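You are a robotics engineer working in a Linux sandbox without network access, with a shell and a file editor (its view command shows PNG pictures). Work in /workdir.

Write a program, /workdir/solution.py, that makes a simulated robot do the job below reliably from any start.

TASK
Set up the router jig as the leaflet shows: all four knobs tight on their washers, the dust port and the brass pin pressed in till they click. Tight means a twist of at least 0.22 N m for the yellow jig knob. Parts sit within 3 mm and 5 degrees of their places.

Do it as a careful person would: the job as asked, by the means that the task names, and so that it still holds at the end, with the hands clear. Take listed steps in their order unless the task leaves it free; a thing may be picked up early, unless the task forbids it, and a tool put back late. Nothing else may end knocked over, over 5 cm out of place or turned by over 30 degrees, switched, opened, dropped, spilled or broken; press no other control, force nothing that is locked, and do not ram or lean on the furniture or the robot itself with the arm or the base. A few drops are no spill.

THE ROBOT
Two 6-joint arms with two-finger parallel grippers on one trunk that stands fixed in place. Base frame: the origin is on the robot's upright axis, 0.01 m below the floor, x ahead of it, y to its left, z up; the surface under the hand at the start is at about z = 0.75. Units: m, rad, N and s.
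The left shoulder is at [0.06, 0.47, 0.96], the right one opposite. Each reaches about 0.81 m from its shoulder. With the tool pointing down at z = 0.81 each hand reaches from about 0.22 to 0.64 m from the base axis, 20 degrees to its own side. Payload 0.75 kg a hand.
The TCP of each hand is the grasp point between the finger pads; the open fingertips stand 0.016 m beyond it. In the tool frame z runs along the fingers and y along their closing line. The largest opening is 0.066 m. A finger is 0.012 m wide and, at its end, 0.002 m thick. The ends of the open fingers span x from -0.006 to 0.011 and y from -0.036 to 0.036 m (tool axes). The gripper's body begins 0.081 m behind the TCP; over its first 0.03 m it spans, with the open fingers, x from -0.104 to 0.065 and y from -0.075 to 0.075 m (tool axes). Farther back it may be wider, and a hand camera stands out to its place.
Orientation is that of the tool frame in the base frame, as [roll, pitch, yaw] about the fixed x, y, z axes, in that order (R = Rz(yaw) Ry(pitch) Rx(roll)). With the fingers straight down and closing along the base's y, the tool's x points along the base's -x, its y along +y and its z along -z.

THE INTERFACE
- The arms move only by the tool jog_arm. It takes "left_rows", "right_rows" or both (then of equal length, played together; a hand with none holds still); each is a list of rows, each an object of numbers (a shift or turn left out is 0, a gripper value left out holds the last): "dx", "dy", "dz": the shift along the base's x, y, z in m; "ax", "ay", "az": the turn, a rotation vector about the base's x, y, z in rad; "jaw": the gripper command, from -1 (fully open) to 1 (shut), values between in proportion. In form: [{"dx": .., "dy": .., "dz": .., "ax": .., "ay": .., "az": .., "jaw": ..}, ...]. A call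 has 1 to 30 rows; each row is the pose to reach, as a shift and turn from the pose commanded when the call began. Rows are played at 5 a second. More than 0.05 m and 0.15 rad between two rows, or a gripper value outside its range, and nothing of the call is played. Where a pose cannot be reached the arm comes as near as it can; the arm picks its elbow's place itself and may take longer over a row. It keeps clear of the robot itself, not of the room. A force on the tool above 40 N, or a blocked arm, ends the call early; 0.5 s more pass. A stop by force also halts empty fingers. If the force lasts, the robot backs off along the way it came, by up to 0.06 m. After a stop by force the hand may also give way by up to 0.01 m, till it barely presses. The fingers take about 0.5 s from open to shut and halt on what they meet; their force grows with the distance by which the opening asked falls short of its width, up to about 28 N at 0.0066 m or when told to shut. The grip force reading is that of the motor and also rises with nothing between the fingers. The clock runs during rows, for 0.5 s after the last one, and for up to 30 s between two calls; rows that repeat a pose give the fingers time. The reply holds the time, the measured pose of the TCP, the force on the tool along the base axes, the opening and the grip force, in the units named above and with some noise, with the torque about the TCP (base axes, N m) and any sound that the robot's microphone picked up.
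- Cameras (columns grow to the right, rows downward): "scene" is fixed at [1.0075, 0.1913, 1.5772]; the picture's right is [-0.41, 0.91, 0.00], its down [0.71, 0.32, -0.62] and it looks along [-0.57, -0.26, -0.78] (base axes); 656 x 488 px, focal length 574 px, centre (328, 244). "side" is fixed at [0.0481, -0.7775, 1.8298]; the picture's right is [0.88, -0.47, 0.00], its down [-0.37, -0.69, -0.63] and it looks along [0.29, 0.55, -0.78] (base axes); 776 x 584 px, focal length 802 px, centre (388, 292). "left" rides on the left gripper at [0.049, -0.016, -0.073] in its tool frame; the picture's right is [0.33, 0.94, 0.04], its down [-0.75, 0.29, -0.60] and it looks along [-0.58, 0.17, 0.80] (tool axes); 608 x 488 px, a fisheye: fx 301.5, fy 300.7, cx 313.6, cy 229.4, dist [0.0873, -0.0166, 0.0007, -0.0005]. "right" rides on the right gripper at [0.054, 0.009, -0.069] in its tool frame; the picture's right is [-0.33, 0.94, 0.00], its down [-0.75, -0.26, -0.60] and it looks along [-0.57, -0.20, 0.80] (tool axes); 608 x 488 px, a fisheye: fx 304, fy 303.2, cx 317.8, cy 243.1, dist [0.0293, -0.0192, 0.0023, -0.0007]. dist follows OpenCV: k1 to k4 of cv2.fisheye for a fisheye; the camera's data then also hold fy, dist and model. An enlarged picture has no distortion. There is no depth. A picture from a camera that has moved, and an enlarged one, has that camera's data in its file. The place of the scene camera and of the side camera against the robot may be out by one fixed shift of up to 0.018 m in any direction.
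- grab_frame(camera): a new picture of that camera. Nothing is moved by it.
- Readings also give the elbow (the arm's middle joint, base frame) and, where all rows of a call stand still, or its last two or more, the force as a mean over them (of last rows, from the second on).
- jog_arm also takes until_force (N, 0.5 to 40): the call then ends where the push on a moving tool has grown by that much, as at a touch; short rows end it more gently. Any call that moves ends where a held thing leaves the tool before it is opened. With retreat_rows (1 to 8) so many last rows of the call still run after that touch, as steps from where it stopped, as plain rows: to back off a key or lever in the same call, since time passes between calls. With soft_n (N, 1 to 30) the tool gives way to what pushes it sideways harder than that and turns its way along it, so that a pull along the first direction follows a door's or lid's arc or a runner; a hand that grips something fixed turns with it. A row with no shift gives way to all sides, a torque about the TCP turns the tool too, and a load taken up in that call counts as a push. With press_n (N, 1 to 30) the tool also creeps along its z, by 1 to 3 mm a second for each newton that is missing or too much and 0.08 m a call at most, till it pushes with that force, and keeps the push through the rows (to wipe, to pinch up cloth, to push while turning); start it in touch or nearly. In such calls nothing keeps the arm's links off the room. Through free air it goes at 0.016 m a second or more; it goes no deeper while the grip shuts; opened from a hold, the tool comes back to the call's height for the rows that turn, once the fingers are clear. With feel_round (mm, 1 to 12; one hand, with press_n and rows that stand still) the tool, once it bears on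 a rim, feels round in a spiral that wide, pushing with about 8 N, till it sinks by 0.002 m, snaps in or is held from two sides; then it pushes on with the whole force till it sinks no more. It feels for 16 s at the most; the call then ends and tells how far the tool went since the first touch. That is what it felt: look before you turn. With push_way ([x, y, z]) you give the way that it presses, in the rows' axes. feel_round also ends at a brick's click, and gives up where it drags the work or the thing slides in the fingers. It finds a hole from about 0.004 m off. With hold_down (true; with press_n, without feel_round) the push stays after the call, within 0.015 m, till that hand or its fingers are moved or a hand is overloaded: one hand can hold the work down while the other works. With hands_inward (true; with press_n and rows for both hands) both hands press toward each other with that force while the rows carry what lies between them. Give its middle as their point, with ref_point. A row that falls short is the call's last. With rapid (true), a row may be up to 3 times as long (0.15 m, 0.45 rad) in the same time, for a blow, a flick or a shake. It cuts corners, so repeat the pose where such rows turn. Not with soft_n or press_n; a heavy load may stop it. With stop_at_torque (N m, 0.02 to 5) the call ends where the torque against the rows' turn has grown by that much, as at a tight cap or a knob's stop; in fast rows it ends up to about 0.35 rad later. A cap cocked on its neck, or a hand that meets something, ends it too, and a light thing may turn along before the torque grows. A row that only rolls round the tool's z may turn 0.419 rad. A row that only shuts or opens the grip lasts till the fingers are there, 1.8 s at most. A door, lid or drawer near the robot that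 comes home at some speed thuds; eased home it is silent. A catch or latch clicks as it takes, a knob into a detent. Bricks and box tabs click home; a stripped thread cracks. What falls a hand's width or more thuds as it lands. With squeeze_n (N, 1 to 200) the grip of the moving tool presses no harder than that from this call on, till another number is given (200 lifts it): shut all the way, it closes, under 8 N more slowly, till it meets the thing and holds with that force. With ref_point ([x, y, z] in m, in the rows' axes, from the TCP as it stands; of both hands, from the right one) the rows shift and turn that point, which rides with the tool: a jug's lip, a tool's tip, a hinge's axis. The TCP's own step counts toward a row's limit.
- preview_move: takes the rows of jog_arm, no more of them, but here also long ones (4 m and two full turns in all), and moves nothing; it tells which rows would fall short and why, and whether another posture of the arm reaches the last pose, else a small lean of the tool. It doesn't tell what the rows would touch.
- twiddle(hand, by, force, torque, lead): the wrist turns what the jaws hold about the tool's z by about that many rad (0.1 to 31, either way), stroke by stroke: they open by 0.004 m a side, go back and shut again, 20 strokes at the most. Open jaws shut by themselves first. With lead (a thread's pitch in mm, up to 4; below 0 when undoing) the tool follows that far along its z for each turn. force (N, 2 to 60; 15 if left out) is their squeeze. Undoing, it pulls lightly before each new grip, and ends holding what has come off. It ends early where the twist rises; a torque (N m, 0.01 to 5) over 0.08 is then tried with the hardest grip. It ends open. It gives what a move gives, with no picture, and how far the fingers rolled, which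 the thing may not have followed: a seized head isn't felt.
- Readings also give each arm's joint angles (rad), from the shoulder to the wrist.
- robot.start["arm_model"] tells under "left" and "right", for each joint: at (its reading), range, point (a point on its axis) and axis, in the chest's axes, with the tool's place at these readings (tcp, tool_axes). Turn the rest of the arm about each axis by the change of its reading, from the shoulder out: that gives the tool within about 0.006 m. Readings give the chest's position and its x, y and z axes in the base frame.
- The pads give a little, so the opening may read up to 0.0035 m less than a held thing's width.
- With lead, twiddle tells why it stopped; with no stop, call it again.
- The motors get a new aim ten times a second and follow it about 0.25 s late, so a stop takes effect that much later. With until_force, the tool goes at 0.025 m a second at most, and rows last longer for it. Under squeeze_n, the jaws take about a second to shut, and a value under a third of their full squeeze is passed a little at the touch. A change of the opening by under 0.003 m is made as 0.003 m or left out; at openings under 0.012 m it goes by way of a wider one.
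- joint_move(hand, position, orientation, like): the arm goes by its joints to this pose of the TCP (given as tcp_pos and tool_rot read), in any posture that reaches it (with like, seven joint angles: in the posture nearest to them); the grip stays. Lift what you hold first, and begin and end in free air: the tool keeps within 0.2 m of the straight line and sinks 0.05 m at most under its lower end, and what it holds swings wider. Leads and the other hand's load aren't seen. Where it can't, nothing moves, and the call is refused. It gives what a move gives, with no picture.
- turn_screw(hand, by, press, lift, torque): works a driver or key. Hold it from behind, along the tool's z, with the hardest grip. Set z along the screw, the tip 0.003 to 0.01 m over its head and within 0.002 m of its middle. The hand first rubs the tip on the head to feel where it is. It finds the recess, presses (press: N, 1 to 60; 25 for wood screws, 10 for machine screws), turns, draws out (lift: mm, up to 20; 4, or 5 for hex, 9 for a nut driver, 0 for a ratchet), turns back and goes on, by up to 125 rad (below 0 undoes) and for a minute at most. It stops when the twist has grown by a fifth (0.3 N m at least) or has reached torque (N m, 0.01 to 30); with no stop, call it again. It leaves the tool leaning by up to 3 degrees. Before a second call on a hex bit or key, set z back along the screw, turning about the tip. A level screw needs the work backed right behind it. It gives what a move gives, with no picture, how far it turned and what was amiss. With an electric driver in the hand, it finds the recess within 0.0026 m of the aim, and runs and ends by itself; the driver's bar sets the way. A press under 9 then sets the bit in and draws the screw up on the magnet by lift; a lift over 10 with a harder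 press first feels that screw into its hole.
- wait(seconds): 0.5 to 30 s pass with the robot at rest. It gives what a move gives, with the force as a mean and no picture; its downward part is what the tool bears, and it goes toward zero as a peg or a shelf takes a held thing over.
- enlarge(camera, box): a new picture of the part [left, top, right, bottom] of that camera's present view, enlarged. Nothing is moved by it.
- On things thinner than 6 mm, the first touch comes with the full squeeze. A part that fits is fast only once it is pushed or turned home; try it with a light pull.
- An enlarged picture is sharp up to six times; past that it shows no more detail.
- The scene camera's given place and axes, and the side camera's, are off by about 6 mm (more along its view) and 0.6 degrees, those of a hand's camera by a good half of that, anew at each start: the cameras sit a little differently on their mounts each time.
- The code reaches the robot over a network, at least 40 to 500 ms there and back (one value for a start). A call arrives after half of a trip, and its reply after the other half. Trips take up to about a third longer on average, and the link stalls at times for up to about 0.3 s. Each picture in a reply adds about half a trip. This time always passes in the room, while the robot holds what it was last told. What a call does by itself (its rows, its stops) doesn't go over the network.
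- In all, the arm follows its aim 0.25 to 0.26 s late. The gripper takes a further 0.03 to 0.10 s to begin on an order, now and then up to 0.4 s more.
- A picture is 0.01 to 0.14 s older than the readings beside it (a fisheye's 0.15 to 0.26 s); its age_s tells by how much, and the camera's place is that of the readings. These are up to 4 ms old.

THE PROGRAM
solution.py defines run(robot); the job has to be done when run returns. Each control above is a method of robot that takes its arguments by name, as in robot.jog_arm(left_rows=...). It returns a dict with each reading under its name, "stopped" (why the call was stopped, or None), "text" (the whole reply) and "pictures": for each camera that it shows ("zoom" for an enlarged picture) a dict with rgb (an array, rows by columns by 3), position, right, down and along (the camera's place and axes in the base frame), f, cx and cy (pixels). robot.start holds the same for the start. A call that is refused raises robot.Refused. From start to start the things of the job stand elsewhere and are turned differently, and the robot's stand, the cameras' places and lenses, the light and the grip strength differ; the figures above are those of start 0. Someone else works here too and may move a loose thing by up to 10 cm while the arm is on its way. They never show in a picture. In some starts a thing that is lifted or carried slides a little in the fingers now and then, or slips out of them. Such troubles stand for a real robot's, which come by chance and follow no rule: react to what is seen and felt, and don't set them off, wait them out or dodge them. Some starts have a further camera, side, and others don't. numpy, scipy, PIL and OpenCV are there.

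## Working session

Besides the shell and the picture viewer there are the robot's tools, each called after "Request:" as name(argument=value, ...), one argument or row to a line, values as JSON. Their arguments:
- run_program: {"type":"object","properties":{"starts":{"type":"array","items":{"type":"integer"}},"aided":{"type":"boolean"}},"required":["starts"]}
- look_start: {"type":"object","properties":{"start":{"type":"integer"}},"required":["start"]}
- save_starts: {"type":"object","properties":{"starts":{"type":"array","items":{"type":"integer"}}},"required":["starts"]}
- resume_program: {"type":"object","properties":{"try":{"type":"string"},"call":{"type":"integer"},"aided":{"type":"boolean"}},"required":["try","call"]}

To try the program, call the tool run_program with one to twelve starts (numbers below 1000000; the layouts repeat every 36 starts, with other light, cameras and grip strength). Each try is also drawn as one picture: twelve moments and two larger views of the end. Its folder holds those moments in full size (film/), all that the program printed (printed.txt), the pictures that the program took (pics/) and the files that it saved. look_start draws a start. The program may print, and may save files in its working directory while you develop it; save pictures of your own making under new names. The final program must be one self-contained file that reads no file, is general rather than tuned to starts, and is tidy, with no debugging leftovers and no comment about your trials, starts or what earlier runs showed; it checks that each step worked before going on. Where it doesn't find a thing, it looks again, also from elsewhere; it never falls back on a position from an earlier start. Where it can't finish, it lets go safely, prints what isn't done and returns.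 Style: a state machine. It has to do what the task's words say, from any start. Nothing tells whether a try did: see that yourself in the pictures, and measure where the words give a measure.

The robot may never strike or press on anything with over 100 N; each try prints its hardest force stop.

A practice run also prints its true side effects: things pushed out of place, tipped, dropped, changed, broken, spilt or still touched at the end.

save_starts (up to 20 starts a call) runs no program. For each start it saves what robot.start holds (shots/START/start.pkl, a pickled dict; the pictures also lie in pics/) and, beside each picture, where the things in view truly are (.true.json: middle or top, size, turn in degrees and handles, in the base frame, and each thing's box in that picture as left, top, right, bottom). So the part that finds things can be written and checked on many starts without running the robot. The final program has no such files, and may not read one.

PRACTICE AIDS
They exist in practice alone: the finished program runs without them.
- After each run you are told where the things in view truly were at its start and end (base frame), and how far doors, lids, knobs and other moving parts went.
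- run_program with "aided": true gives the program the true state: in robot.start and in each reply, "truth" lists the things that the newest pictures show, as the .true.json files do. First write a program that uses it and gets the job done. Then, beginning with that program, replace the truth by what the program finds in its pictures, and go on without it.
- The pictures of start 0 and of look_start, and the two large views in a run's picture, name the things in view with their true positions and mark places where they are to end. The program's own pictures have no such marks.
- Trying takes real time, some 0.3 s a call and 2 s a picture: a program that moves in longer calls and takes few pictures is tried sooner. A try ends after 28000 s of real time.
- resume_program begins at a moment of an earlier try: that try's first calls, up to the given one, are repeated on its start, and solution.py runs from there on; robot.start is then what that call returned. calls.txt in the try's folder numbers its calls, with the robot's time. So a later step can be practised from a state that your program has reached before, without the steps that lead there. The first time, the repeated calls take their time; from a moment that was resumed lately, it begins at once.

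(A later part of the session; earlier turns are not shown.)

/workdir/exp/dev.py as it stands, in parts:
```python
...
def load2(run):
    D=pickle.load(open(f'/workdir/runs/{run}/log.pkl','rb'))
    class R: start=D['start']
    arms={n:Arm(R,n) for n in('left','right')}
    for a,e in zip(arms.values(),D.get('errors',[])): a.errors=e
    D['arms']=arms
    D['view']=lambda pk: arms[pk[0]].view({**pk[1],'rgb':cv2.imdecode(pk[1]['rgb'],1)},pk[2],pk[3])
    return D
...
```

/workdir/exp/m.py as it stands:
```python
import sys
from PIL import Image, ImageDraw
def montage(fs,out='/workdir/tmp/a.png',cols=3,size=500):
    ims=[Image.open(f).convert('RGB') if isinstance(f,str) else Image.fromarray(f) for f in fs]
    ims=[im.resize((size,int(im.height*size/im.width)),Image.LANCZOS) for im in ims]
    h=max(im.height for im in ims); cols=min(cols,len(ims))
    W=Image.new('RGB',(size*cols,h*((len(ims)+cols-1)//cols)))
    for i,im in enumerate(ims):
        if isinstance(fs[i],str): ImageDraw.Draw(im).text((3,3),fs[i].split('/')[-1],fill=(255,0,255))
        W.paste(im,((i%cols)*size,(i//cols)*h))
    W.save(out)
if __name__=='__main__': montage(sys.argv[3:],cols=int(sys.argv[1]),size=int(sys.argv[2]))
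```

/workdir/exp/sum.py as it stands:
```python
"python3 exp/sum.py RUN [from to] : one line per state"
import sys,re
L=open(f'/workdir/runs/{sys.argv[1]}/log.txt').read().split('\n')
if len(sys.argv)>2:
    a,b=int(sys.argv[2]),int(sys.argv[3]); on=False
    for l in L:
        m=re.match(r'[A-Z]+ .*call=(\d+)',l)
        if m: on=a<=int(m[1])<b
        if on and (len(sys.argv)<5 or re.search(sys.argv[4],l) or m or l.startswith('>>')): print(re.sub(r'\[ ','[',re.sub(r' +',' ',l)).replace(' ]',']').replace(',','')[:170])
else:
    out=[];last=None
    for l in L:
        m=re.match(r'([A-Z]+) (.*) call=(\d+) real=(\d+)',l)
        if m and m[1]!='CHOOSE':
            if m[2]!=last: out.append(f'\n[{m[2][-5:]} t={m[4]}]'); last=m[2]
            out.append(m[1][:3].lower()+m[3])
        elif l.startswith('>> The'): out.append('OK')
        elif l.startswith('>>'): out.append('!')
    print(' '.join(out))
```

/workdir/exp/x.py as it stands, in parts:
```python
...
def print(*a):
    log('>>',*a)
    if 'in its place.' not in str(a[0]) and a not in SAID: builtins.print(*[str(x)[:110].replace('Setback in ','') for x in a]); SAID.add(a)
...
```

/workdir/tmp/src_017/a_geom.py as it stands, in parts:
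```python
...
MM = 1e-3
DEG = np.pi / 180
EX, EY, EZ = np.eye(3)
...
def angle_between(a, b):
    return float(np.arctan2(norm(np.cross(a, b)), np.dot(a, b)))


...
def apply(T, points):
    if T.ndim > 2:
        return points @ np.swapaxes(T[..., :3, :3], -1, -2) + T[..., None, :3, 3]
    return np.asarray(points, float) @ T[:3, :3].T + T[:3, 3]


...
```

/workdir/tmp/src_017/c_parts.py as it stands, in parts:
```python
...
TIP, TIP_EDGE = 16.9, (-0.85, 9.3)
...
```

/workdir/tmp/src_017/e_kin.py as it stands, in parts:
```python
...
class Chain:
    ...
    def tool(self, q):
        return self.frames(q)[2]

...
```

Request:
run_program(
  starts=[13,25,10,12,15,16,17,19,20,22,23,27],
  aided=true,
)

```text
start 13: the program ran to its end; ended at 2237 s after 1435 calls; force stops 0; side effects: none; picture: runs/018_start13/film.png
truly, at the start (base frame, m): router jig base middle [0.494, -0.006, 0.8], turned 83.0 degrees; beech jig fence middle [0.336, -0.044, 0.778], turned 85.0 degrees; red feather comb middle [0.59, 0.193, 0.767], turned 62.0 degrees; red feather comb middle [0.336, 0.228, 0.767], turned -93.0 degrees; thick nylon washer middle [0.608, -0.305, 0.753], turned 29.0 degrees; thick nylon washer middle [0.425, -0.31, 0.763], turned -107.0 degrees; thick nylon washer middle [0.353, -0.215, 0.763], turned 9.0 degrees; thick nylon washer middle [0.574, -0.384, 0.76], turned 158.0 degrees; yellow jig knob middle [0.271, -0.264, 0.769], turned -16.0 degrees; yellow jig knob middle [0.593, -0.247, 0.76], turned 175.0 degrees; yellow jig knob middle [0.412, -0.403, 0.769], turned -11.0 degrees; yellow jig knob middle [0.497, -0.327, 0.769], turned -81.0 degrees; dust port middle [0.369, 0.328, 0.772], turned 112.0 degrees; brass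 starting pin middle [0.398, 0.237, 0.765], turned -45.0 degrees; router jig parts board middle [0.437, -0.036, 0.759], turned -95.0 degrees
truly, at the end (base frame, m): router jig base middle [0.399, 0.026, 0.8], turned 66.0 degrees; beech jig fence middle [0.351, 0.047, 0.802], turned 66.0 degrees; red feather comb middle [0.394, -0.048, 0.791], turned 66.0 degrees; red feather comb middle [0.449, 0.074, 0.791], turned 66.0 degrees; thick nylon washer middle [0.466, 0.088, 0.804], turned 87.0 degrees; thick nylon washer middle [0.393, 0.144, 0.825], turned 95.0 degrees; thick nylon washer middle [0.308, -0.049, 0.825], turned 12.0 degrees; thick nylon washer middle [0.412, -0.034, 0.804], turned -69.0 degrees; yellow jig knob middle [0.466, 0.088, 0.819], turned -148.0 degrees; yellow jig knob middle [0.308, -0.05, 0.84], turned 29.0 degrees; yellow jig knob middle [0.412, -0.034, 0.819], turned 14.0 degrees; yellow jig knob middle [0.393, 0.144, 0.84], turned 45.0 degrees; dust port middle [0.348, 0.048, 0.832], turned 139.0 degrees; brass starting pin middle [0.343, -0.088, 0.792], turned 66.0 degrees
CHECK: the knob is not in its place
The jig is set up.
real 3796 cpu 220

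start 25: the program ran to its end; ended at 2766 s after 1371 calls; force stops 0; side effects: none; picture: runs/018_start25/film.png
truly, at the start (base frame, m): router jig base middle [0.576, 0.185, 0.798], turned -111.0 degrees; beech jig fence middle [0.401, 0.055, 0.777], turned 90.0 degrees; red feather comb middle [0.614, 0.464, 0.763], turned -68.0 degrees; red feather comb middle [0.408, 0.372, 0.766], turned -177.0 degrees; thick nylon washer middle [0.564, -0.323, 0.762], turned -73.0 degrees; thick nylon washer middle [0.342, -0.065, 0.753], turned 4.0 degrees; thick nylon washer middle [0.418, -0.288, 0.762], turned 55.0 degrees; thick nylon washer middle [0.32, -0.269, 0.753], turned 88.0 degrees; yellow jig knob middle [0.668, -0.048, 0.769], turned -132.0 degrees; yellow jig knob middle [0.368, -0.152, 0.769], turned -84.0 degrees; yellow jig knob middle [0.523, -0.305, 0.769], turned 51.0 degrees; yellow jig knob middle [0.528, -0.152, 0.769], turned 12.0 degrees; dust port middle [0.626, 0.399, 0.772], turned -77.0 degrees; brass starting pin middle [0.542, 0.411, 0.764], turned 149.0 degrees; router jig parts board middle [0.519, 0.045, 0.759], turned -91.0 degrees
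truly, at the end (base frame, m): router jig base middle [0.435, 0.187, 0.798], turned -94.0 degrees; beech jig fence middle [0.487, 0.183, 0.8], turned -94.0 degrees; red feather comb middle [0.406, 0.126, 0.79], turned -94.0 degrees; red feather comb middle [0.414, 0.257, 0.79], turned -94.0 degrees; thick nylon washer middle [0.403, 0.238, 0.802], turned 15.0 degrees; thick nylon washer middle [0.48, 0.081, 0.823], turned -22.0 degrees; thick nylon washer middle [0.494, 0.287, 0.823], turned 126.0 degrees; thick nylon washer middle [0.394, 0.107, 0.802], turned -61.0 degrees; yellow jig knob middle [0.403, 0.238, 0.817], turned 26.0 degrees; yellow jig knob middle [0.493, 0.287, 0.838], turned 114.0 degrees; yellow jig knob middle [0.48, 0.081, 0.838], turned 19.0 degrees; yellow jig knob middle [0.394, 0.107, 0.817], turned 39.0 degrees; dust port middle [0.49, 0.183, 0.83], turned 177.0 degrees; brass starting pin middle [0.449, 0.311, 0.791], turned 115.0 degrees
TAKE: the knob is not where it was
The jig is set up.
real 4310 cpu 224

start 10: the program ran to its end; ended at 1965 s after 1321 calls; force stops 0; side effects: none; picture: runs/018_start10/film.png
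truly, at the start (base frame, m): router jig base middle [0.466, 0.017, 0.785], turned -103.0 degrees; beech jig fence middle [0.292, 0.114, 0.763], turned -89.0 degrees; red feather comb middle [0.354, 0.344, 0.752], turned -15.0 degrees; red feather comb middle [0.453, 0.349, 0.752], turned 89.0 degrees; thick nylon washer middle [0.331, -0.136, 0.748], turned 148.0 degrees; thick nylon washer middle [0.227, -0.278, 0.738], turned -97.0 degrees; thick nylon washer middle [0.319, -0.318, 0.748], turned -126.0 degrees; thick nylon washer middle [0.429, -0.206, 0.748], turned 12.0 degrees; yellow jig knob middle [0.456, -0.289, 0.754], turned 8.0 degrees; yellow jig knob middle [0.607, -0.072, 0.745], turned 127.0 degrees; yellow jig knob middle [0.557, -0.227, 0.754], turned -122.0 degrees; yellow jig knob middle [0.267, -0.106, 0.754], turned -80.0 degrees; dust port middle [0.603, 0.378, 0.758], turned 72.0 degrees; brass starting pin middle [0.62, 0.198, 0.74], turned -145.0 degrees; router jig parts board middle [0.426, 0.036, 0.744], turned -95.0 degrees
truly, at the end (base frame, m): router jig base middle [0.433, 0.02, 0.785], turned -93.0 degrees; beech jig fence middle [0.486, 0.017, 0.786], turned -93.0 degrees; red feather comb middle [0.403, -0.043, 0.776], turned -93.0 degrees; red feather comb middle [0.411, 0.091, 0.776], turned -93.0 degrees; thick nylon washer middle [0.491, 0.122, 0.81], turned 63.0 degrees; thick nylon washer middle [0.399, 0.072, 0.789], turned 169.0 degrees; thick nylon washer middle [0.392, -0.063, 0.789], turned -9.0 degrees; thick nylon washer middle [0.48, -0.088, 0.81], turned -6.0 degrees; yellow jig knob middle [0.479, -0.089, 0.825], turned 169.0 degrees; yellow jig knob middle [0.399, 0.072, 0.804], turned -103.0 degrees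; yellow jig knob middle [0.391, -0.063, 0.804], turned 64.0 degrees; yellow jig knob middle [0.491, 0.122, 0.825], turned 121.0 degrees; dust port middle [0.488, 0.017, 0.817], turned 156.0 degrees; brass starting pin middle [0.446, 0.146, 0.777], turned -92.0 degrees
CARRY: the left arm's move ended early: stopped in row 20 (left hand): the held thing left the tool
TAKE: the washer is not where it was
The jig is set up.
real 3355 cpu 182

start 12: the program ran to its end; ended at 1984 s after 1242 calls; force stops 0; side effects: none; picture: runs/018_start12/film.png
truly, at the start (base frame, m): router jig base middle [0.533, -0.129, 0.79], turned -96.0 degrees; beech jig fence middle [0.373, -0.034, 0.768], turned -90.0 degrees; red feather comb middle [0.375, 0.206, 0.757], turned 72.0 degrees; red feather comb middle [0.485, 0.104, 0.757], turned 179.0 degrees; thick nylon washer middle [0.538, -0.458, 0.753], turned -115.0 degrees; thick nylon washer middle [0.665, -0.29, 0.743], turned 24.0 degrees; thick nylon washer middle [0.517, -0.371, 0.753], turned -78.0 degrees; thick nylon washer middle [0.326, -0.216, 0.753], turned -154.0 degrees; yellow jig knob middle [0.614, -0.341, 0.76], turned 89.0 degrees; yellow jig knob middle [0.395, -0.255, 0.76], turned -118.0 degrees; yellow jig knob middle [0.287, -0.338, 0.75], turned 69.0 degrees; yellow jig knob middle [0.389, -0.392, 0.76], turned -108.0 degrees; dust port middle [0.485, 0.234, 0.763], turned 129.0 degrees; brass starting pin middle [0.502, 0.294, 0.746], turned -39.0 degrees; router jig parts board middle [0.481, -0.134, 0.75], turned -93.0 degrees; router jig leaflet middle [0.808, -0.343, 0.878], turned -96.0 degrees
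truly, at the end (base frame, m): router jig base middle [0.468, -0.188, 0.79], turned -66.0 degrees; beech jig fence middle [0.517, -0.167, 0.792], turned -66.0 degrees; red feather comb middle [0.416, -0.135, 0.782], turned -66.0 degrees; red feather comb middle [0.471, -0.259, 0.782], turned -66.0 degrees; thick nylon washer middle [0.561, -0.264, 0.816], turned -107.0 degrees; thick nylon washer middle [0.414, -0.158, 0.795], turned 179.0 degrees; thick nylon washer middle [0.47, -0.281, 0.795], turned -114.0 degrees; thick nylon washer middle [0.474, -0.069, 0.816], turned -116.0 degrees; yellow jig knob middle [0.414, -0.158, 0.81], turned 179.0 degrees; yellow jig knob middle [0.561, -0.264, 0.831], turned -76.0 degrees; yellow jig knob middle [0.47, -0.281, 0.81], turned 164.0 degrees; yellow jig knob middle [0.473, -0.069, 0.831], turned -2.0 degrees; dust port middle [0.52, -0.166, 0.824], turned -159.0 degrees; brass starting pin middle [0.421, -0.069, 0.783], turned 97.0 degrees
TAKE: the comb is not where it was
The jig is set up.
real 3239 cpu 136

start 15: the program ran to its end; ended at 2035 s after 1282 calls; force stops 0; side effects: none; picture: runs/018_start15/film.png
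truly, at the start (base frame, m): router jig base middle [0.492, -0.026, 0.793], turned -75.0 degrees; beech jig fence middle [0.367, -0.087, 0.77], turned 96.0 degrees; red feather comb middle [0.316, 0.115, 0.76], turned -41.0 degrees; red feather comb middle [0.417, 0.229, 0.76], turned -146.0 degrees; thick nylon washer middle [0.651, -0.088, 0.746], turned -103.0 degrees; thick nylon washer middle [0.641, -0.326, 0.746], turned -138.0 degrees; thick nylon washer middle [0.435, -0.225, 0.756], turned -6.0 degrees; thick nylon washer middle [0.488, -0.396, 0.756], turned 56.0 degrees; yellow jig knob middle [0.38, -0.411, 0.762], turned -131.0 degrees; yellow jig knob middle [0.58, -0.374, 0.762], turned -9.0 degrees; yellow jig knob middle [0.298, -0.367, 0.762], turned -43.0 degrees; yellow jig knob middle [0.498, -0.276, 0.762], turned -21.0 degrees; dust port middle [0.323, 0.191, 0.766], turned -57.0 degrees; brass starting pin middle [0.499, 0.343, 0.758], turned -108.0 degrees; router jig parts board middle [0.447, -0.035, 0.752], turned -89.0 degrees
truly, at the end (base frame, m): router jig base middle [0.44, 0.001, 0.793], turned -86.0 degrees; beech jig fence middle [0.493, 0.005, 0.794], turned -86.0 degrees; red feather comb middle [0.409, 0.07, 0.784], turned -85.0 degrees; red feather comb middle [0.419, -0.065, 0.784], turned -86.0 degrees; thick nylon washer middle [0.4, 0.049, 0.797], turned -25.0 degrees; thick nylon washer middle [0.485, 0.111, 0.818], turned -67.0 degrees; thick nylon washer middle [0.41, -0.086, 0.797], turned 10.0 degrees; thick nylon washer middle [0.5, -0.101, 0.818], turned 105.0 degrees; yellow jig knob middle [0.485, 0.111, 0.833], turned 138.0 degrees; yellow jig knob middle [0.409, -0.086, 0.812], turned -23.0 degrees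; yellow jig knob middle [0.4, 0.049, 0.812], turned -144.0 degrees; yellow jig knob middle [0.5, -0.101, 0.833], turned 35.0 degrees; dust port middle [0.495, 0.005, 0.826], turned 150.0 degrees; brass starting pin middle [0.437, 0.128, 0.785], turned -163.0 degrees
The jig is set up.
real 3566 cpu 166

start 16: the program ran to its end; ended at 2013 s after 1296 calls; force stops 0; side effects: none; picture: runs/018_start16/film.png
truly, at the start (base frame, m): router jig base middle [0.538, 0.02, 0.789], turned -85.0 degrees; beech jig fence middle [0.337, 0.145, 0.767], turned -94.0 degrees; red feather comb middle [0.655, 0.25, 0.756], turned 5.0 degrees; red feather comb middle [0.641, 0.385, 0.756], turned 44.0 degrees; thick nylon washer middle [0.296, -0.285, 0.752], turned -2.0 degrees; thick nylon washer middle [0.571, -0.196, 0.752], turned -26.0 degrees; thick nylon washer middle [0.517, -0.331, 0.752], turned 93.0 degrees; thick nylon washer middle [0.399, -0.36, 0.752], turned 102.0 degrees; yellow jig knob middle [0.342, -0.152, 0.759], turned 1.0 degrees; yellow jig knob middle [0.594, -0.376, 0.759], turned -14.0 degrees; yellow jig knob middle [0.645, -0.183, 0.749], turned -115.0 degrees; yellow jig knob middle [0.411, -0.236, 0.759], turned 106.0 degrees; dust port middle [0.569, 0.267, 0.762], turned -104.0 degrees; brass starting pin middle [0.393, 0.218, 0.754], turned -59.0 degrees; router jig parts board middle [0.475, -0.002, 0.749], turned -95.0 degrees
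truly, at the end (base frame, m): router jig base middle [0.433, 0.035, 0.789], turned -95.0 degrees; beech jig fence middle [0.487, 0.03, 0.791], turned -95.0 degrees; red feather comb middle [0.413, 0.107, 0.78], turned -95.0 degrees; red feather comb middle [0.403, -0.028, 0.78], turned -94.0 degrees; thick nylon washer middle [0.391, -0.047, 0.793], turned 21.0 degrees; thick nylon washer middle [0.495, 0.136, 0.815], turned -64.0 degrees; thick nylon washer middle [0.401, 0.088, 0.793], turned 94.0 degrees; thick nylon washer middle [0.478, -0.075, 0.815], turned 146.0 degrees; yellow jig knob middle [0.495, 0.136, 0.83], turned -35.0 degrees; yellow jig knob middle [0.39, -0.047, 0.809], turned -48.0 degrees; yellow jig knob middle [0.401, 0.088, 0.809], turned -169.0 degrees; yellow jig knob middle [0.478, -0.076, 0.83], turned -2.0 degrees; dust port middle [0.49, 0.03, 0.822], turned 169.0 degrees; brass starting pin middle [0.449, 0.161, 0.782], turned 100.0 degrees
CARRY: the left arm's move ended early: stopped in row 5 (left hand): the held thing left the tool;
TAKE: the washer is not where it was
The jig is set up.
real 3572 cpu 124

start 17: the program ran to its end; ended at 2162 s after 1276 calls; force stops 0; side effects: none; picture: runs/018_start17/film.png
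truly, at the start (base frame, m): router jig base middle [0.509, -0.023, 0.785], turned -87.0 degrees; beech jig fence middle [0.366, 0.017, 0.764], turned 86.0 degrees; red feather comb middle [0.351, 0.208, 0.753], turned -94.0 degrees; red feather comb middle [0.424, 0.432, 0.75], turned -115.0 degrees; thick nylon washer middle [0.449, -0.198, 0.749], turned -108.0 degrees; thick nylon washer middle [0.452, -0.357, 0.749], turned -23.0 degrees; thick nylon washer middle [0.284, -0.062, 0.739], turned 124.0 degrees; thick nylon washer middle [0.385, -0.228, 0.749], turned 13.0 degrees; yellow jig knob middle [0.266, -0.195, 0.746], turned 6.0 degrees; yellow jig knob middle [0.64, -0.193, 0.746], turned 144.0 degrees; yellow jig knob middle [0.537, -0.367, 0.756], turned 115.0 degrees; yellow jig knob middle [0.316, -0.276, 0.756], turned -177.0 degrees; dust port middle [0.618, 0.311, 0.758], turned 76.0 degrees; brass starting pin middle [0.568, 0.271, 0.751], turned -153.0 degrees; router jig parts board middle [0.465, 0.01, 0.746], turned -94.0 degrees
truly, at the end (base frame, m): router jig base middle [0.432, 0.017, 0.785], turned -87.0 degrees; beech jig fence middle [0.484, 0.02, 0.787], turned -87.0 degrees; red feather comb middle [0.41, -0.048, 0.777], turned -87.0 degrees; red feather comb middle [0.402, 0.085, 0.777], turned -87.0 degrees; thick nylon washer middle [0.393, 0.064, 0.79], turned -138.0 degrees; thick nylon washer middle [0.49, -0.083, 0.811], turned 58.0 degrees; thick nylon washer middle [0.478, 0.125, 0.811], turned 73.0 degrees; thick nylon washer middle [0.401, -0.068, 0.79], turned -14.0 degrees; yellow jig knob middle [0.401, -0.068, 0.805], turned -84.0 degrees; yellow jig knob middle [0.393, 0.065, 0.805], turned -27.0 degrees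; yellow jig knob middle [0.49, -0.084, 0.826], turned -52.0 degrees; yellow jig knob middle [0.478, 0.124, 0.826], turned -85.0 degrees; dust port middle [0.487, 0.02, 0.818], turned 148.0 degrees; brass starting pin middle [0.431, 0.143, 0.778], turned 123.0 degrees
The jig is set up.
real 3624 cpu 132

start 19: the program ran to its end; ended at 2221 s after 1275 calls; force stops 0; side effects: none; picture: runs/018_start19/film.png
truly, at the start (base frame, m): router jig base middle [0.54, -0.038, 0.795], turned -108.0 degrees; beech jig fence middle [0.396, -0.018, 0.772], turned 86.0 degrees; red feather comb middle [0.404, 0.28, 0.761], turned -157.0 degrees; red feather comb middle [0.44, 0.191, 0.761], turned 16.0 degrees; thick nylon washer middle [0.32, -0.196, 0.755], turned 22.0 degrees; thick nylon washer middle [0.558, -0.376, 0.757], turned -126.0 degrees; thick nylon washer middle [0.456, -0.342, 0.757], turned 94.0 degrees; thick nylon washer middle [0.659, -0.291, 0.753], turned -137.0 degrees; yellow jig knob middle [0.378, -0.285, 0.764], turned 18.0 degrees; yellow jig knob middle [0.468, -0.388, 0.764], turned 51.0 degrees; yellow jig knob middle [0.336, -0.406, 0.764], turned -68.0 degrees; yellow jig knob middle [0.523, -0.288, 0.764], turned 77.0 degrees; dust port middle [0.508, 0.366, 0.766], turned -175.0 degrees; brass starting pin middle [0.36, 0.182, 0.759], turned -57.0 degrees; router jig parts board middle [0.5, -0.024, 0.753], turned -94.0 degrees
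truly, at the end (base frame, m): router jig base middle [0.428, -0.012, 0.795], turned -85.0 degrees; beech jig fence middle [0.483, -0.006, 0.797], turned -85.0 degrees; red feather comb middle [0.407, -0.081, 0.786], turned -85.0 degrees; red feather comb middle [0.394, 0.058, 0.786], turned -85.0 degrees; thick nylon washer middle [0.385, 0.036, 0.8], turned -140.0 degrees; thick nylon washer middle [0.493, -0.116, 0.822], turned -54.0 degrees; thick nylon washer middle [0.398, -0.103, 0.8], turned 79.0 degrees; thick nylon washer middle [0.472, 0.103, 0.822], turned -56.0 degrees; yellow jig knob middle [0.472, 0.103, 0.838], turned 90.0 degrees; yellow jig knob middle [0.492, -0.116, 0.838], turned -91.0 degrees; yellow jig knob middle [0.385, 0.037, 0.816], turned -59.0 degrees; yellow jig knob middle [0.398, -0.103, 0.816], turned -151.0 degrees; dust port middle [0.486, -0.006, 0.83], turned 124.0 degrees; brass starting pin middle [0.421, 0.12, 0.788], turned 126.0 degrees
TAKE: the washer is not where it was
The jig is set up.
real 3650 cpu 142

start 20: the program ran to its end; ended at 1775 s after 1200 calls; force stops 0; side effects: none; picture: runs/018_start20/film.png
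truly, at the start (base frame, m): router jig base middle [0.548, -0.033, 0.798], turned -92.0 degrees; beech jig fence middle [0.385, -0.029, 0.775], turned 92.0 degrees; red feather comb middle [0.533, 0.234, 0.764], turned -97.0 degrees; red feather comb middle [0.348, 0.221, 0.764], turned -64.0 degrees; thick nylon washer middle [0.321, -0.273, 0.75], turned 61.0 degrees; thick nylon washer middle [0.333, -0.025, 0.76], turned 43.0 degrees; thick nylon washer middle [0.449, -0.399, 0.76], turned 135.0 degrees; thick nylon washer middle [0.643, -0.22, 0.76], turned 87.0 degrees; yellow jig knob middle [0.58, -0.381, 0.767], turned 159.0 degrees; yellow jig knob middle [0.551, -0.312, 0.767], turned 83.0 degrees; yellow jig knob middle [0.36, -0.223, 0.767], turned 100.0 degrees; yellow jig knob middle [0.383, -0.357, 0.767], turned 61.0 degrees; dust port middle [0.326, 0.145, 0.77], turned 52.0 degrees; brass starting pin middle [0.419, 0.12, 0.762], turned -52.0 degrees; router jig parts board middle [0.489, -0.025, 0.756], turned -88.0 degrees
truly, at the end (base frame, m): router jig base middle [0.417, -0.005, 0.798], turned -87.0 degrees; beech jig fence middle [0.471, -0.003, 0.8], turned -87.0 degrees; red feather comb middle [0.393, -0.073, 0.789], turned -88.0 degrees; red feather comb middle [0.386, 0.066, 0.789], turned -87.0 degrees; thick nylon washer middle [0.376, 0.045, 0.802], turned -95.0 degrees; thick nylon washer middle [0.477, -0.111, 0.824], turned 14.0 degrees; thick nylon washer middle [0.466, 0.106, 0.824], turned -85.0 degrees; thick nylon washer middle [0.384, -0.094, 0.802], turned 104.0 degrees; yellow jig knob middle [0.383, -0.094, 0.818], turned -105.0 degrees; yellow jig knob middle [0.476, -0.112, 0.84], turned -179.0 degrees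; yellow jig knob middle [0.466, 0.106, 0.84], turned 136.0 degrees; yellow jig knob middle [0.377, 0.044, 0.818], turned -29.0 degrees; dust port middle [0.474, -0.003, 0.832], turned 144.0 degrees; brass starting pin middle [0.417, 0.126, 0.791], turned 103.0 degrees
The jig is set up.
real 3163 cpu 131

start 22: the program ran to its end; ended at 2772 s after 1566 calls; force stops 1, the hardest at 40 N; side effects: none; picture: runs/018_start22/film.png
truly, at the start (base frame, m): router jig base middle [0.601, -0.154, 0.786], turned -96.0 degrees; beech jig fence middle [0.368, -0.025, 0.765], turned 88.0 degrees; red feather comb middle [0.605, 0.213, 0.754], turned 34.0 degrees; red feather comb middle [0.345, 0.165, 0.754], turned 89.0 degrees; thick nylon washer middle [0.432, -0.157, 0.75], turned 169.0 degrees; thick nylon washer middle [0.546, -0.502, 0.75], turned 4.0 degrees; thick nylon washer middle [0.61, -0.496, 0.75], turned -37.0 degrees; thick nylon washer middle [0.31, -0.338, 0.74], turned 144.0 degrees; yellow jig knob middle [0.507, -0.405, 0.756], turned -163.0 degrees; yellow jig knob middle [0.449, -0.505, 0.756], turned -126.0 degrees; yellow jig knob middle [0.382, -0.249, 0.756], turned -132.0 degrees; yellow jig knob middle [0.677, -0.352, 0.747], turned 172.0 degrees; dust port middle [0.378, 0.279, 0.753], turned 132.0 degrees; brass starting pin middle [0.641, 0.159, 0.743], turned 50.0 degrees; router jig parts board middle [0.481, -0.127, 0.747], turned -86.0 degrees
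truly, at the end (base frame, m): router jig base middle [0.458, -0.212, 0.786], turned -75.0 degrees; beech jig fence middle [0.509, -0.198, 0.788], turned -75.0 degrees; red feather comb middle [0.416, -0.151, 0.778], turned -75.0 degrees; red feather comb middle [0.45, -0.279, 0.778], turned -75.0 degrees; thick nylon washer middle [0.411, -0.173, 0.79], turned 151.0 degrees; thick nylon washer middle [0.535, -0.298, 0.811], turned 34.0 degrees; thick nylon washer middle [0.482, -0.098, 0.811], turned 23.0 degrees; thick nylon washer middle [0.445, -0.301, 0.79], turned 155.0 degrees; yellow jig knob middle [0.482, -0.098, 0.826], turned 17.0 degrees; yellow jig knob middle [0.535, -0.299, 0.826], turned 62.0 degrees; yellow jig knob middle [0.445, -0.301, 0.806], turned -40.0 degrees; yellow jig knob middle [0.411, -0.173, 0.806], turned -27.0 degrees; dust port middle [0.511, -0.197, 0.818], turned -147.0 degrees; brass starting pin middle [0.432, -0.09, 0.779], turned 107.0 degrees
CALIBRATE: the base doesn't show to the right camera
TAKE: the left arm's move ended early: stopped in row 2 (left hand): the force on the tool passed i
TAKE: the brass pin is not where it was
TAKE: the right arm's move ended early: stopped in row 6 (right hand): the held thing left the tool
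The jig is set up.
real 4370 cpu 205

start 23: the program ran to its end; ended at 2160 s after 1265 calls; force stops 0; side effects: none; picture: runs/018_start23/film.png
truly, at the start (base frame, m): router jig base middle [0.534, -0.021, 0.784], turned -124.0 degrees; beech jig fence middle [0.338, -0.022, 0.762], turned -100.0 degrees; red feather comb middle [0.549, 0.204, 0.752], turned 87.0 degrees; red feather comb middle [0.405, 0.309, 0.752], turned -173.0 degrees; thick nylon washer middle [0.316, -0.208, 0.747], turned -51.0 degrees; thick nylon washer middle [0.547, -0.208, 0.747], turned 142.0 degrees; thick nylon washer middle [0.434, -0.271, 0.747], turned 40.0 degrees; thick nylon washer middle [0.635, -0.234, 0.738], turned -120.0 degrees; yellow jig knob middle [0.517, -0.398, 0.754], turned 44.0 degrees; yellow jig knob middle [0.355, -0.359, 0.754], turned -151.0 degrees; yellow jig knob middle [0.273, -0.294, 0.745], turned -169.0 degrees; yellow jig knob middle [0.626, -0.307, 0.745], turned -2.0 degrees; dust port middle [0.49, 0.395, 0.748], turned -152.0 degrees; brass starting pin middle [0.367, 0.21, 0.75], turned -103.0 degrees; router jig parts board middle [0.484, -0.026, 0.744], turned -96.0 degrees
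truly, at the end (base frame, m): router jig base middle [0.417, -0.009, 0.784], turned -90.0 degrees; beech jig fence middle [0.469, -0.009, 0.785], turned -90.0 degrees; red feather comb middle [0.393, 0.06, 0.775], turned -90.0 degrees; red feather comb middle [0.391, -0.072, 0.775], turned -90.0 degrees; thick nylon washer middle [0.381, -0.091, 0.788], turned -109.0 degrees; thick nylon washer middle [0.469, 0.094, 0.808], turned 112.0 degrees; thick nylon washer middle [0.469, -0.112, 0.808], turned 130.0 degrees; thick nylon washer middle [0.382, 0.04, 0.788], turned -59.0 degrees; yellow jig knob middle [0.469, -0.112, 0.823], turned 174.0 degrees; yellow jig knob middle [0.469, 0.094, 0.823], turned -113.0 degrees; yellow jig knob middle [0.381, -0.091, 0.803], turned -50.0 degrees; yellow jig knob middle [0.382, 0.04, 0.803], turned 130.0 degrees; dust port middle [0.472, -0.009, 0.816], turned 177.0 degrees; brass starting pin middle [0.423, 0.115, 0.777], turned 106.0 degrees
The jig is set up.
real 3917 cpu 127

start 27: the program ran to its end; ended at 2380 s after 1363 calls; force stops 0; side effects: none; picture: runs/018_start27/film.png
truly, at the start (base frame, m): router jig base middle [0.596, -0.061, 0.79], turned 101.0 degrees; beech jig fence middle [0.37, -0.011, 0.767], turned 112.0 degrees; red feather comb middle [0.599, 0.236, 0.756], turned 71.0 degrees; red feather comb middle [0.439, 0.311, 0.756], turned -169.0 degrees; thick nylon washer middle [0.549, -0.388, 0.752], turned -90.0 degrees; thick nylon washer middle [0.383, -0.215, 0.752], turned 166.0 degrees; thick nylon washer middle [0.619, -0.409, 0.752], turned -74.0 degrees; thick nylon washer middle [0.339, -0.291, 0.752], turned -14.0 degrees; yellow jig knob middle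 [0.493, -0.429, 0.759], turned 98.0 degrees; yellow jig knob middle [0.314, -0.371, 0.753], turned 140.0 degrees; yellow jig knob middle [0.575, -0.293, 0.759], turned -48.0 degrees; yellow jig knob middle [0.382, -0.424, 0.759], turned 107.0 degrees; dust port middle [0.43, 0.075, 0.762], turned 34.0 degrees; brass starting pin middle [0.378, 0.161, 0.754], turned 50.0 degrees; router jig parts board middle [0.472, -0.061, 0.749], turned -86.0 degrees
truly, at the end (base frame, m): router jig base middle [0.411, -0.032, 0.79], turned 106.0 degrees; beech jig fence middle [0.359, -0.048, 0.791], turned 106.0 degrees; red feather comb middle [0.456, -0.093, 0.781], turned 106.0 degrees; red feather comb middle [0.418, 0.038, 0.781], turned 106.0 degrees; thick nylon washer middle [0.329, 0.055, 0.815], turned -14.0 degrees; thick nylon washer middle [0.389, -0.15, 0.815], turned 122.0 degrees; thick nylon washer middle [0.423, 0.061, 0.794], turned -14.0 degrees; thick nylon washer middle [0.46, -0.07, 0.794], turned -58.0 degrees; yellow jig knob middle [0.329, 0.056, 0.831], turned 108.0 degrees; yellow jig knob middle [0.46, -0.071, 0.809], turned -27.0 degrees; yellow jig knob middle [0.422, 0.061, 0.809], turned -54.0 degrees; yellow jig knob middle [0.389, -0.15, 0.831], turned 47.0 degrees; dust port middle [0.357, -0.048, 0.823], turned 162.0 degrees; brass starting pin middle [0.441, -0.158, 0.783], turned 1.0 degrees
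PULL: the right arm's move ended early: stopped in row 2 (right hand): the held thing left the tool
TAKE: the left arm's move ended early: stopped in row 6 (left hand): the held thing left the tool; 
CARRY: the left arm can't follow a straight line there
The jig is set up.
real 3860 cpu 194
```

```bash
cd /workdir && cp -r src tmp/src_018
for s in 13 10 16 22 27 25; do echo "== $s"; python3 exp/sum.py 018_start$s; done
```

```text
== 13

[ t=0] cal0 sea106 
[s pin t=458] tak217 car230 tak240 car250 che276 pre278 che310 OK 
[fence t=605] tak312 car324 che357 OK 
[ port t=698] tak359 car373 che386 pre388 che428 OK 
[comb t=820] pul430 pul450 tak479 car490 che509 OK tak511 car525 tak533 car546 che565 OK 
[asher t=1063] tak567 car578 che594 OK tak596 car607 che621 OK tak623 car634 che655 OK tak657 car669 che696 OK 
[knob t=1375] tak698 car710 che729 ! rec745 sea756 tak816 car828 che848 tig850 che975 OK tak977 car995 che1008 tig1010 che1132 OK tak1134 car1144 che1159 tig1161 che1280 OK tak1282 car1291 che1307 tig1309 che1428 OK fin1430 OK
== 10

[ t=0] cal0 sea110 
[s pin t=451] tak205 car217 tak227 car238 che251 pre253 che272 OK 
[fence t=565] tak274 car287 che305 OK 
[ port t=638] pul307 tak333 car344 tak353 car364 che379 pre381 che415 OK 
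[comb t=822] tak417 car427 che451 OK tak453 car465 ! rec467 sea474 tak491 car499 che518 OK 
[asher t=1027] tak520 ! rec526 sea531 tak535 car547 che568 OK tak570 car580 che608 OK tak610 car619 che639 OK tak641 car652 che667 OK 
[knob t=1325] tak669 car685 che704 tig706 che828 OK tak830 car849 che868 tig870 che985 OK tak987 car1000 che1017 tig1019 che1148 OK tak1150 car1164 che1177 tig1179 che1315 OK fin1317 OK
== 16

[ t=0] cal0 sea107 
[s pin t=316] pul151 tak180 car193 che212 pre214 che240 OK 
[fence t=464] tak242 car259 che285 OK 
[ port t=561] tak287 car306 che327 pre329 che371 OK 
[comb t=736] pul373 tak397 car410 che433 OK tak435 car447 ! rec448 sea455 tak459 car474 che515 OK 
[asher t=1014] tak517 ! rec522 sea529 tak536 car548 che569 OK tak571 car585 che631 OK tak633 car642 che656 OK tak658 car666 che691 OK 
[knob t=1439] tak693 car703 che716 tig718 che837 OK tak839 car858 che875 tig877 che987 OK tak989 car1002 che1021 tig1023 che1114 OK tak1116 car1131 che1164 tig1166 che1290 OK fin1292 OK
== 22

[ t=0] cal0 ! rec80 cal80 sea183 
[s pin t=550] pul247 tak269 ! rec279 tak289 car305 tak317 ! rec326 sea331 tak340 car353 tak362 ! rec374 sea381 tak385 car394 tak404 car414 che427 pre429 che452 OK 
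[fence t=946] tak454 car468 che490 OK 
[ port t=1028] tak492 car504 tak513 car526 che546 pre548 che606 OK 
[comb t=1279] tak608 car620 tak629 car642 pul652 tak675 car687 tak697 car715 che734 OK tak736 car750 che777 OK 
[asher t=1658] tak779 car797 che816 OK tak818 car830 che852 OK tak854 car868 che891 OK tak893 car901 che923 OK 
[knob t=1992] tak925 car936 che948 tig950 che1060 OK tak1062 car1072 che1084 tig1086 che1228 OK tak1230 car1245 che1264 tig1266 che1391 OK tak1393 car1406 che1425 tig1427 che1559 OK fin1561 OK
== 27

[ t=0] cal0 sea103 
[s pin t=479] pul194 ! rec209 tak215 ! rec228 sea238 tak251 car260 tak269 car287 che305 pre307 che326 OK 
[fence t=730] tak328 car337 che362 OK 
[ port t=807] tak364 car382 ! rec387 sea406 tak413 car427 che447 pre449 che490 OK 
[comb t=1065] pul492 pul523 tak549 car563 che586 OK tak588 car598 tak606 car619 che638 OK 
[asher t=1360] tak640 car657 che676 OK tak678 car688 che705 OK tak707 car718 che740 OK tak742 car753 che785 OK 
[knob t=1770] tak787 car799 che818 tig820 che925 OK tak927 car940 che958 tig960 che1058 OK tak1060 car1076 che1094 tig1096 che1204 OK tak1206 car1222 che1241 tig1243 che1356 OK fin1358 OK
== 25

[ t=0] cal0 sea108 
[s pin t=507] pul207 tak225 car234 tak244 car253 che266 pre268 che295 OK 
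[fence t=682] tak297 car305 che330 OK 
[ port t=764] tak332 car344 tak354 car364 che377 pre379 che413 OK 
[comb t=948] tak415 car424 pul432 pul457 pul479 tak502 car512 che530 OK tak532 car546 che564 OK 
[asher t=1269] tak566 car578 che597 OK tak599 car612 tak621 car633 che650 OK tak652 car662 che692 OK tak694 car706 tak715 car729 che764 OK 
[knob t=1888] tak766 car779 che798 tig800 che914 OK tak916 car932 che946 tig948 che1048 OK tak1050 car1062 che1080 tig1082 che1181 OK tak1183 ! rec1190 sea1198 tak1205 car1220 che1241 tig1243 che1365 OK fin1367 OK
```

```bash
cd /workdir && python3 exp/sum.py 018_start13 710 757 | head -50; echo; python3 exp/sum.py 018_start22 269 395 | grep -v "cand"
```

```text
CARRY knob call=710 real=1391 cpu=101
 dest True [401.8 144.6 829.3] lean 35 cam -0.6
 #125 knob sup=0.69/0.60 n=278 d=[-0. 0. -0.] [-5. -0. 0.]
 #126 jig sup=0.71/0.58 n=347 d=[0.6 1.5 1.6] [-1. -2. 2.]
 #127 knob sup=0.77/0.66 n=138 d=[-0. -0. 0.1] [-5. -0. -2.]
 offset [1.5 -0.1 17.9] tilt 14 F [-2.5 -5.2 0.1]
 trim [-0.7 -1.4 -2.6] [-13. 1. 2.] call 725
 #128 knob sup=0.77/0.68 n=138 d=[0. 0.1 -0.] [-1. -4. -2.]
 offset [0.8 -0.7 8.7] tilt 5 F [0.4 2.8 8.1]
CHECK knob call=729 real=1431 cpu=103
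 #129 jig sup=0.73/0.55 n=275 d=[1.8 3.2 0.5] [-0. -1. -1.]
 #130 inspect False sup=0.15 n=332 [-0.7 0.4 -2.1] tilt 226
 #131 jig sup=0.81/0.79 n=660 d=[-1. -1.3 -2.1] [-1. -0. 2.]
 #132 inspect False sup=0.15 n=377 [0.3 0.8 3.9] tilt 127
 #133 jig sup=0.86/0.83 n=366 d=[-0.4 1. -1.1] [-1. 0. 1.]
 #134 inspect False sup=0.19 n=369 [-1. -0.5 -0.6] tilt 220
 #135 jig sup=0.86/0.83 n=247 d=[0.5 -0.6 -1.7] [-0. 0. -1.]
 #136 inspect False sup=0.17 n=364 [0.5 0.9 4.] tilt 225
>> Setback in CHECK: the knob is not in its place
RECOVER knob call=745 real=1469 cpu=112
 #137 jig sup=0.86/0.82 n=279 d=[1.3 0.3 0.3] [1. -0. 3.]
SEARCH knob call=756 real=1491 cpu=113
 cand 52 knob [0.0 0.0]
 cand 53 knob [0.0 0.0]
 cand 54 knob [0.0 0.0]
 -> 0
 cand 55 knob [0.27 0.0 0.0]
 #138 id knob sup=0.42 tint=0.89 at=[436.3 64.1 780.7] tilt=92 h=-7.0
 -> 0.04
 cand 56 knob [0.34]
 #139 id knob sup=0.74 tint=0.97 at=[420.3 81.8 791.1] tilt=51 h=0.5
 -> 0.53
 cand 58 knob [0.19 0.0 0.0]
 -> 0
 cand 58 knob [0.26]
 #140 id knob sup=0.51 tint=0.97 at=[425.9 103.4 769.5] tilt=47 h=-6.8
 -> 0.06
 cand 60 knob [0.05 0.0 0.0]
 cand 60 knob [0.12]
 #141 id knob sup=0.89 tint=0.00 at=[447. 92.5 764.1] tilt=50 h=-4.2
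 #142 id knob sup=0.53 tint=0.63 at=[424.3 78.9 782.4] tilt=89 h=-6.9
 -> 0.02
 cand 63 knob [0.19 0.0 0.0]
 #143 id knob sup=0.67 tint=1.00 at=[422.1 79.5 791.] tilt=51 h=-2.1
 -> 0.53
 cand 64 knob [0.23]
 #144 id knob sup=0.53 tint=1.00 at=[429.1 98.2 768.] tilt=46 h=-7.0
 -> 0.07
 cand 66 knob [0.0 0.0 0.0]
 cand 66 knob [0.0]

CHOOSE brass pin call=269 real=592 cpu=73
 plan brass pin seat left 20.2 at [646.4 160.1 741.2] lean 15 open 21
TAKE brass pin call=269 real=593 cpu=74
 #23 brass pin sup=0.78/0.58 n=221 d=[-2.9 -1.1 -1.9] [9. 7. -12.]
 jog279 q6=2.86 w=20.9 g=0.0 F [10.0 -6.9 -0.3] M [0.18 0.17 -0.03] ['stopped in row 2 (left hand): the force on the tool passed its limit at 40 N (the readings are from 
>> Setback in TAKE: the left arm's move ended early: stopped in row 2 (left hand): the force on the tool passed its limit at 40 N (the readings are from after the stop); 
RECOVER brass pin call=279 real=611 cpu=75
 #24 jig sup=0.91/0.83 n=354 d=[-0.4 -0.2 0.4] [0. 0. 1.]
CHOOSE brass pin call=289 real=628 cpu=75
 plan brass pin seat left 20.9 at [643.6 159.2 741.3] lean 15 open 19
TAKE brass pin call=289 real=629 cpu=76
 #25 brass pin sup=0.74/0.48 n=209 d=[-1.3 -0.5 -2.5] [-4. -33. 2.]
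 trim [2.1 -0.7 0.2] [-0. -9. -0.] call 302
 jog303 q6=2.85 w=11.6 g=33.0 F [11.5 -6.7 9.4] M [0.07 0.39 -0.01] []
 #26 brass pin sup=0.92/0.67 n=178 d=[0.1 -0.3 0.1] [11. 18. -5.]
CARRY brass pin call=305 real=658 cpu=77
 dest False [476. 39.1 751.4] lean 22 cam 0.4
CHOOSE brass pin call=317 real=688 cpu=78
 plan brass pin seat right 8.6 at [477.9 37.9 751.4] lean 35 open 24
TAKE brass pin call=317 real=689 cpu=79
 #27 brass pin sup=0.08/0.03 n=228 d=[-10.5 12.6 0.9] [-1. 5. 139.]
>> Setback in TAKE: the brass pin is not where it was
RECOVER brass pin call=326 real=710 cpu=80
 #28 jig sup=0.93/0.88 n=359 d=[0.6 -0.3 0.7] [0. -0. -2.]
SEARCH brass pin call=331 real=718 cpu=80
 #29 id brass pin sup=0.84 tint=0.81 at=[522.9 115.1 752.2] tilt=89 h=0.9
 -> 0.73
CHOOSE brass pin call=340 real=737 cpu=81
 plan brass pin seat left 16.5 at [523.1 115.3 751.3] lean 14 open 24
TAKE brass pin call=340 real=738 cpu=82
 #30 brass pin sup=0.65/0.55 n=206 d=[-1.8 -0.7 -0.8] [10. -7. -9.]
 trim [-0.7 -0.7 -0.7] [-4. 2. 3.] call 350
 jog351 q6=1.07 w=11.6 g=32.9 F [2.8 -5.1 5.2] M [-0.13 -0.18 -0.02] []
 #31 brass pin sup=0.86/0.75 n=69 d=[0.3 0.2 0.4] [1. 1. 3.]
CARRY brass pin call=353 real=759 cpu=83
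 dest False [436.5 -7.2 751.4] lean 15 cam -0.3
CHOOSE brass pin call=362 real=776 cpu=84
 plan brass pin seat right 9.4 at [437.9 -8.2 751.4] lean 15 open 24
TAKE brass pin call=362 real=777 cpu=85
 #32 brass pin sup=0.59/0.48 n=241 d=[2.4 2.2 -1.2] [29. -5. -0.]
 trim [0.1 0.2 -0.2] [2. 1. 4.] call 372
 jog373 q6=2.11 w=11.6 g=33.0 F [-1.0 -1.7 1.8] M [-0.2 0.11 0.08] []
 jog374 q6=2.13 w=0.0 g=25.7 F [-6.1 -5.7 -0.4] M [0.11 -0.2 -0.04] ['stopped in row 6 (right hand): the held thing left the tool; the commanded pose is now the measured 
>> Setback in TAKE: the right arm's move ended early: stopped in row 6 (right hand): the held thing left the tool; the commanded pose is now the measured one
RECOVER brass pin call=374 real=798 cpu=86
 #33 jig sup=0.92/0.86 n=372 d=[-1.2 0.7 0.7] [-1. -0. 1.]
SEARCH brass pin call=381 real=807 cpu=86
 #34 id brass pin sup=0.82 tint=0.92 at=[435.5 -2.3 750.6] tilt=90 h=-0.8
 -> 0.76
CHOOSE brass pin call=385 real=814 cpu=87
 plan brass pin seat right 9.3 at [435.4 -2.6 751.4] lean 20 open 24
TAKE brass pin call=385 real=815 cpu=89
 #35 brass pin sup=0.72/0.65 n=243 d=[-1.5 -0.1 -0.9] [-5. -15. -1.]
 trim [-0.5 0.5 1.2] [3. 1. -2.] call 391
 jog392 q6=2.13 w=11.6 g=33.1 F [-12.8 -12.6 6.3] M [0.2 -0.05 0.01] []
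 #36 brass pin sup=0.88/0.79 n=72 d=[-0.1 0.1 -0.1] [-6. -1. -1.]
CARRY brass pin call=394 real=831 cpu=90
 dest False [400.1 -322.4 751.8] lean 20 cam 0.3
```

```bash
cd /workdir && R=runs/018_start13; S=runs/018_start22; python3 exp/m.py 3 480 $R/see127.jpg $R/see128.jpg $R/see130.jpg $R/see139.jpg $S/see023.jpg $S/see025.jpg; cat > tmp/c.py <<'EOF'
"python3 tmp/c.py RUN from to : tool position / aim per call"
import sys
exec(open('/workdir/exp/dev.py').read())
D=load2(sys.argv[1]); a,b=int(sys.argv[2]),int(sys.argv[3])
np.set_printoptions(precision=1)
for n,name,aim,step,q,F,M,w,o,extra in D['calls']:
    if a<=n<b:
        arm=D['arms'][name]; T=arm.chain.tool(q+arm.offsets)
        print(n,name[0],'tip',apply(T,EZ*TIP*MM)*1e3,'lean',round(angle_between(T[:3,2],-EZ)/DEG,1),'step',step[:3]*1e3,'F',F,'w',round(w*1e3,1),np.array2string(q,precision=2),[e[:60] for e in extra])
EOF
python3 tmp/c.py 018_start22 270 282; grep -n "^cal\|^board" $S/log.txt
```

```text
270 r tip [ 328.6 -509.5 1045. ] lean 0.3 step [-170.1 -249.8   75.7] F [7.4, -1.0, 4.0] w 65.9 [-0.13 -0.28  1.85 -0.07  1.58 -0.2 ] []
272 l tip [583.2 343.8 936.3] lean 8.9 step [ 254.3 -176.4 -104.9] F [-11.7, 2.8, -1.1] w 20.9 [0.24 0.55 1.14 0.04 1.25 1.66] []
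273 l tip [627.4 173.9 763.8] lean 14.4 step [  40.  -171.  -170.6] F [-1.7, 1.2, 2.7] w 20.9 [0.48 1.1  0.69 0.06 1.04 2.85] []
276 l tip [634.9 172.  775.6] lean 13.0 step [  0.   -0.9 -14.9] F [-31.0, 18.2, 6.6] w 20.9 [0.49 1.18 0.49 0.01 1.18 2.86] []
277 l tip [634.  169.  781.1] lean 13.1 step [-1.7 -1.6 -0.9] F [-33.7, 18.4, 7.3] w 20.9 [0.5  1.18 0.48 0.   1.2  2.87] []
278 l tip [632.  170.3 772. ] lean 12.6 step [-1.7  1.9 -6.7] F [-33.9, 17.6, 6.5] w 20.9 [0.5  1.18 0.5  0.   1.18 2.86] []
279 l tip [632.7 169.9 774. ] lean 12.8 step [ 1.9 -0.3  4.3] F [10.0, -6.9, -0.3] w 20.9 [0.5  1.18 0.5  0.   1.18 2.86] ['stopped in row 2 (left hand): the force on the tool passed i']
280 l tip [631.7 171.4 771. ] lean 12.5 step [0. 0. 0.] F [-11.2, 6.6, -0.3] w 32.9 [ 0.5   1.18  0.51 -0.    1.18  2.87] []
5:cal 0.9432073756708045 [ 599.7 -147.6  768.2] -95.1427798228664 [10, 10] 2 [-14.    3.6  -1.3   0.   58.2  40.6  -1.4   0.8   4.6  -2.3  -0.6  -2. ] [-15.   -9.7  11.9  67.7 -17.6  53.5   8.2  -2.6  -0.9   3.1   1.    2.1]
6:board 0.8 [ 478.6 -121.5  745. ] 94.50753920369029
```

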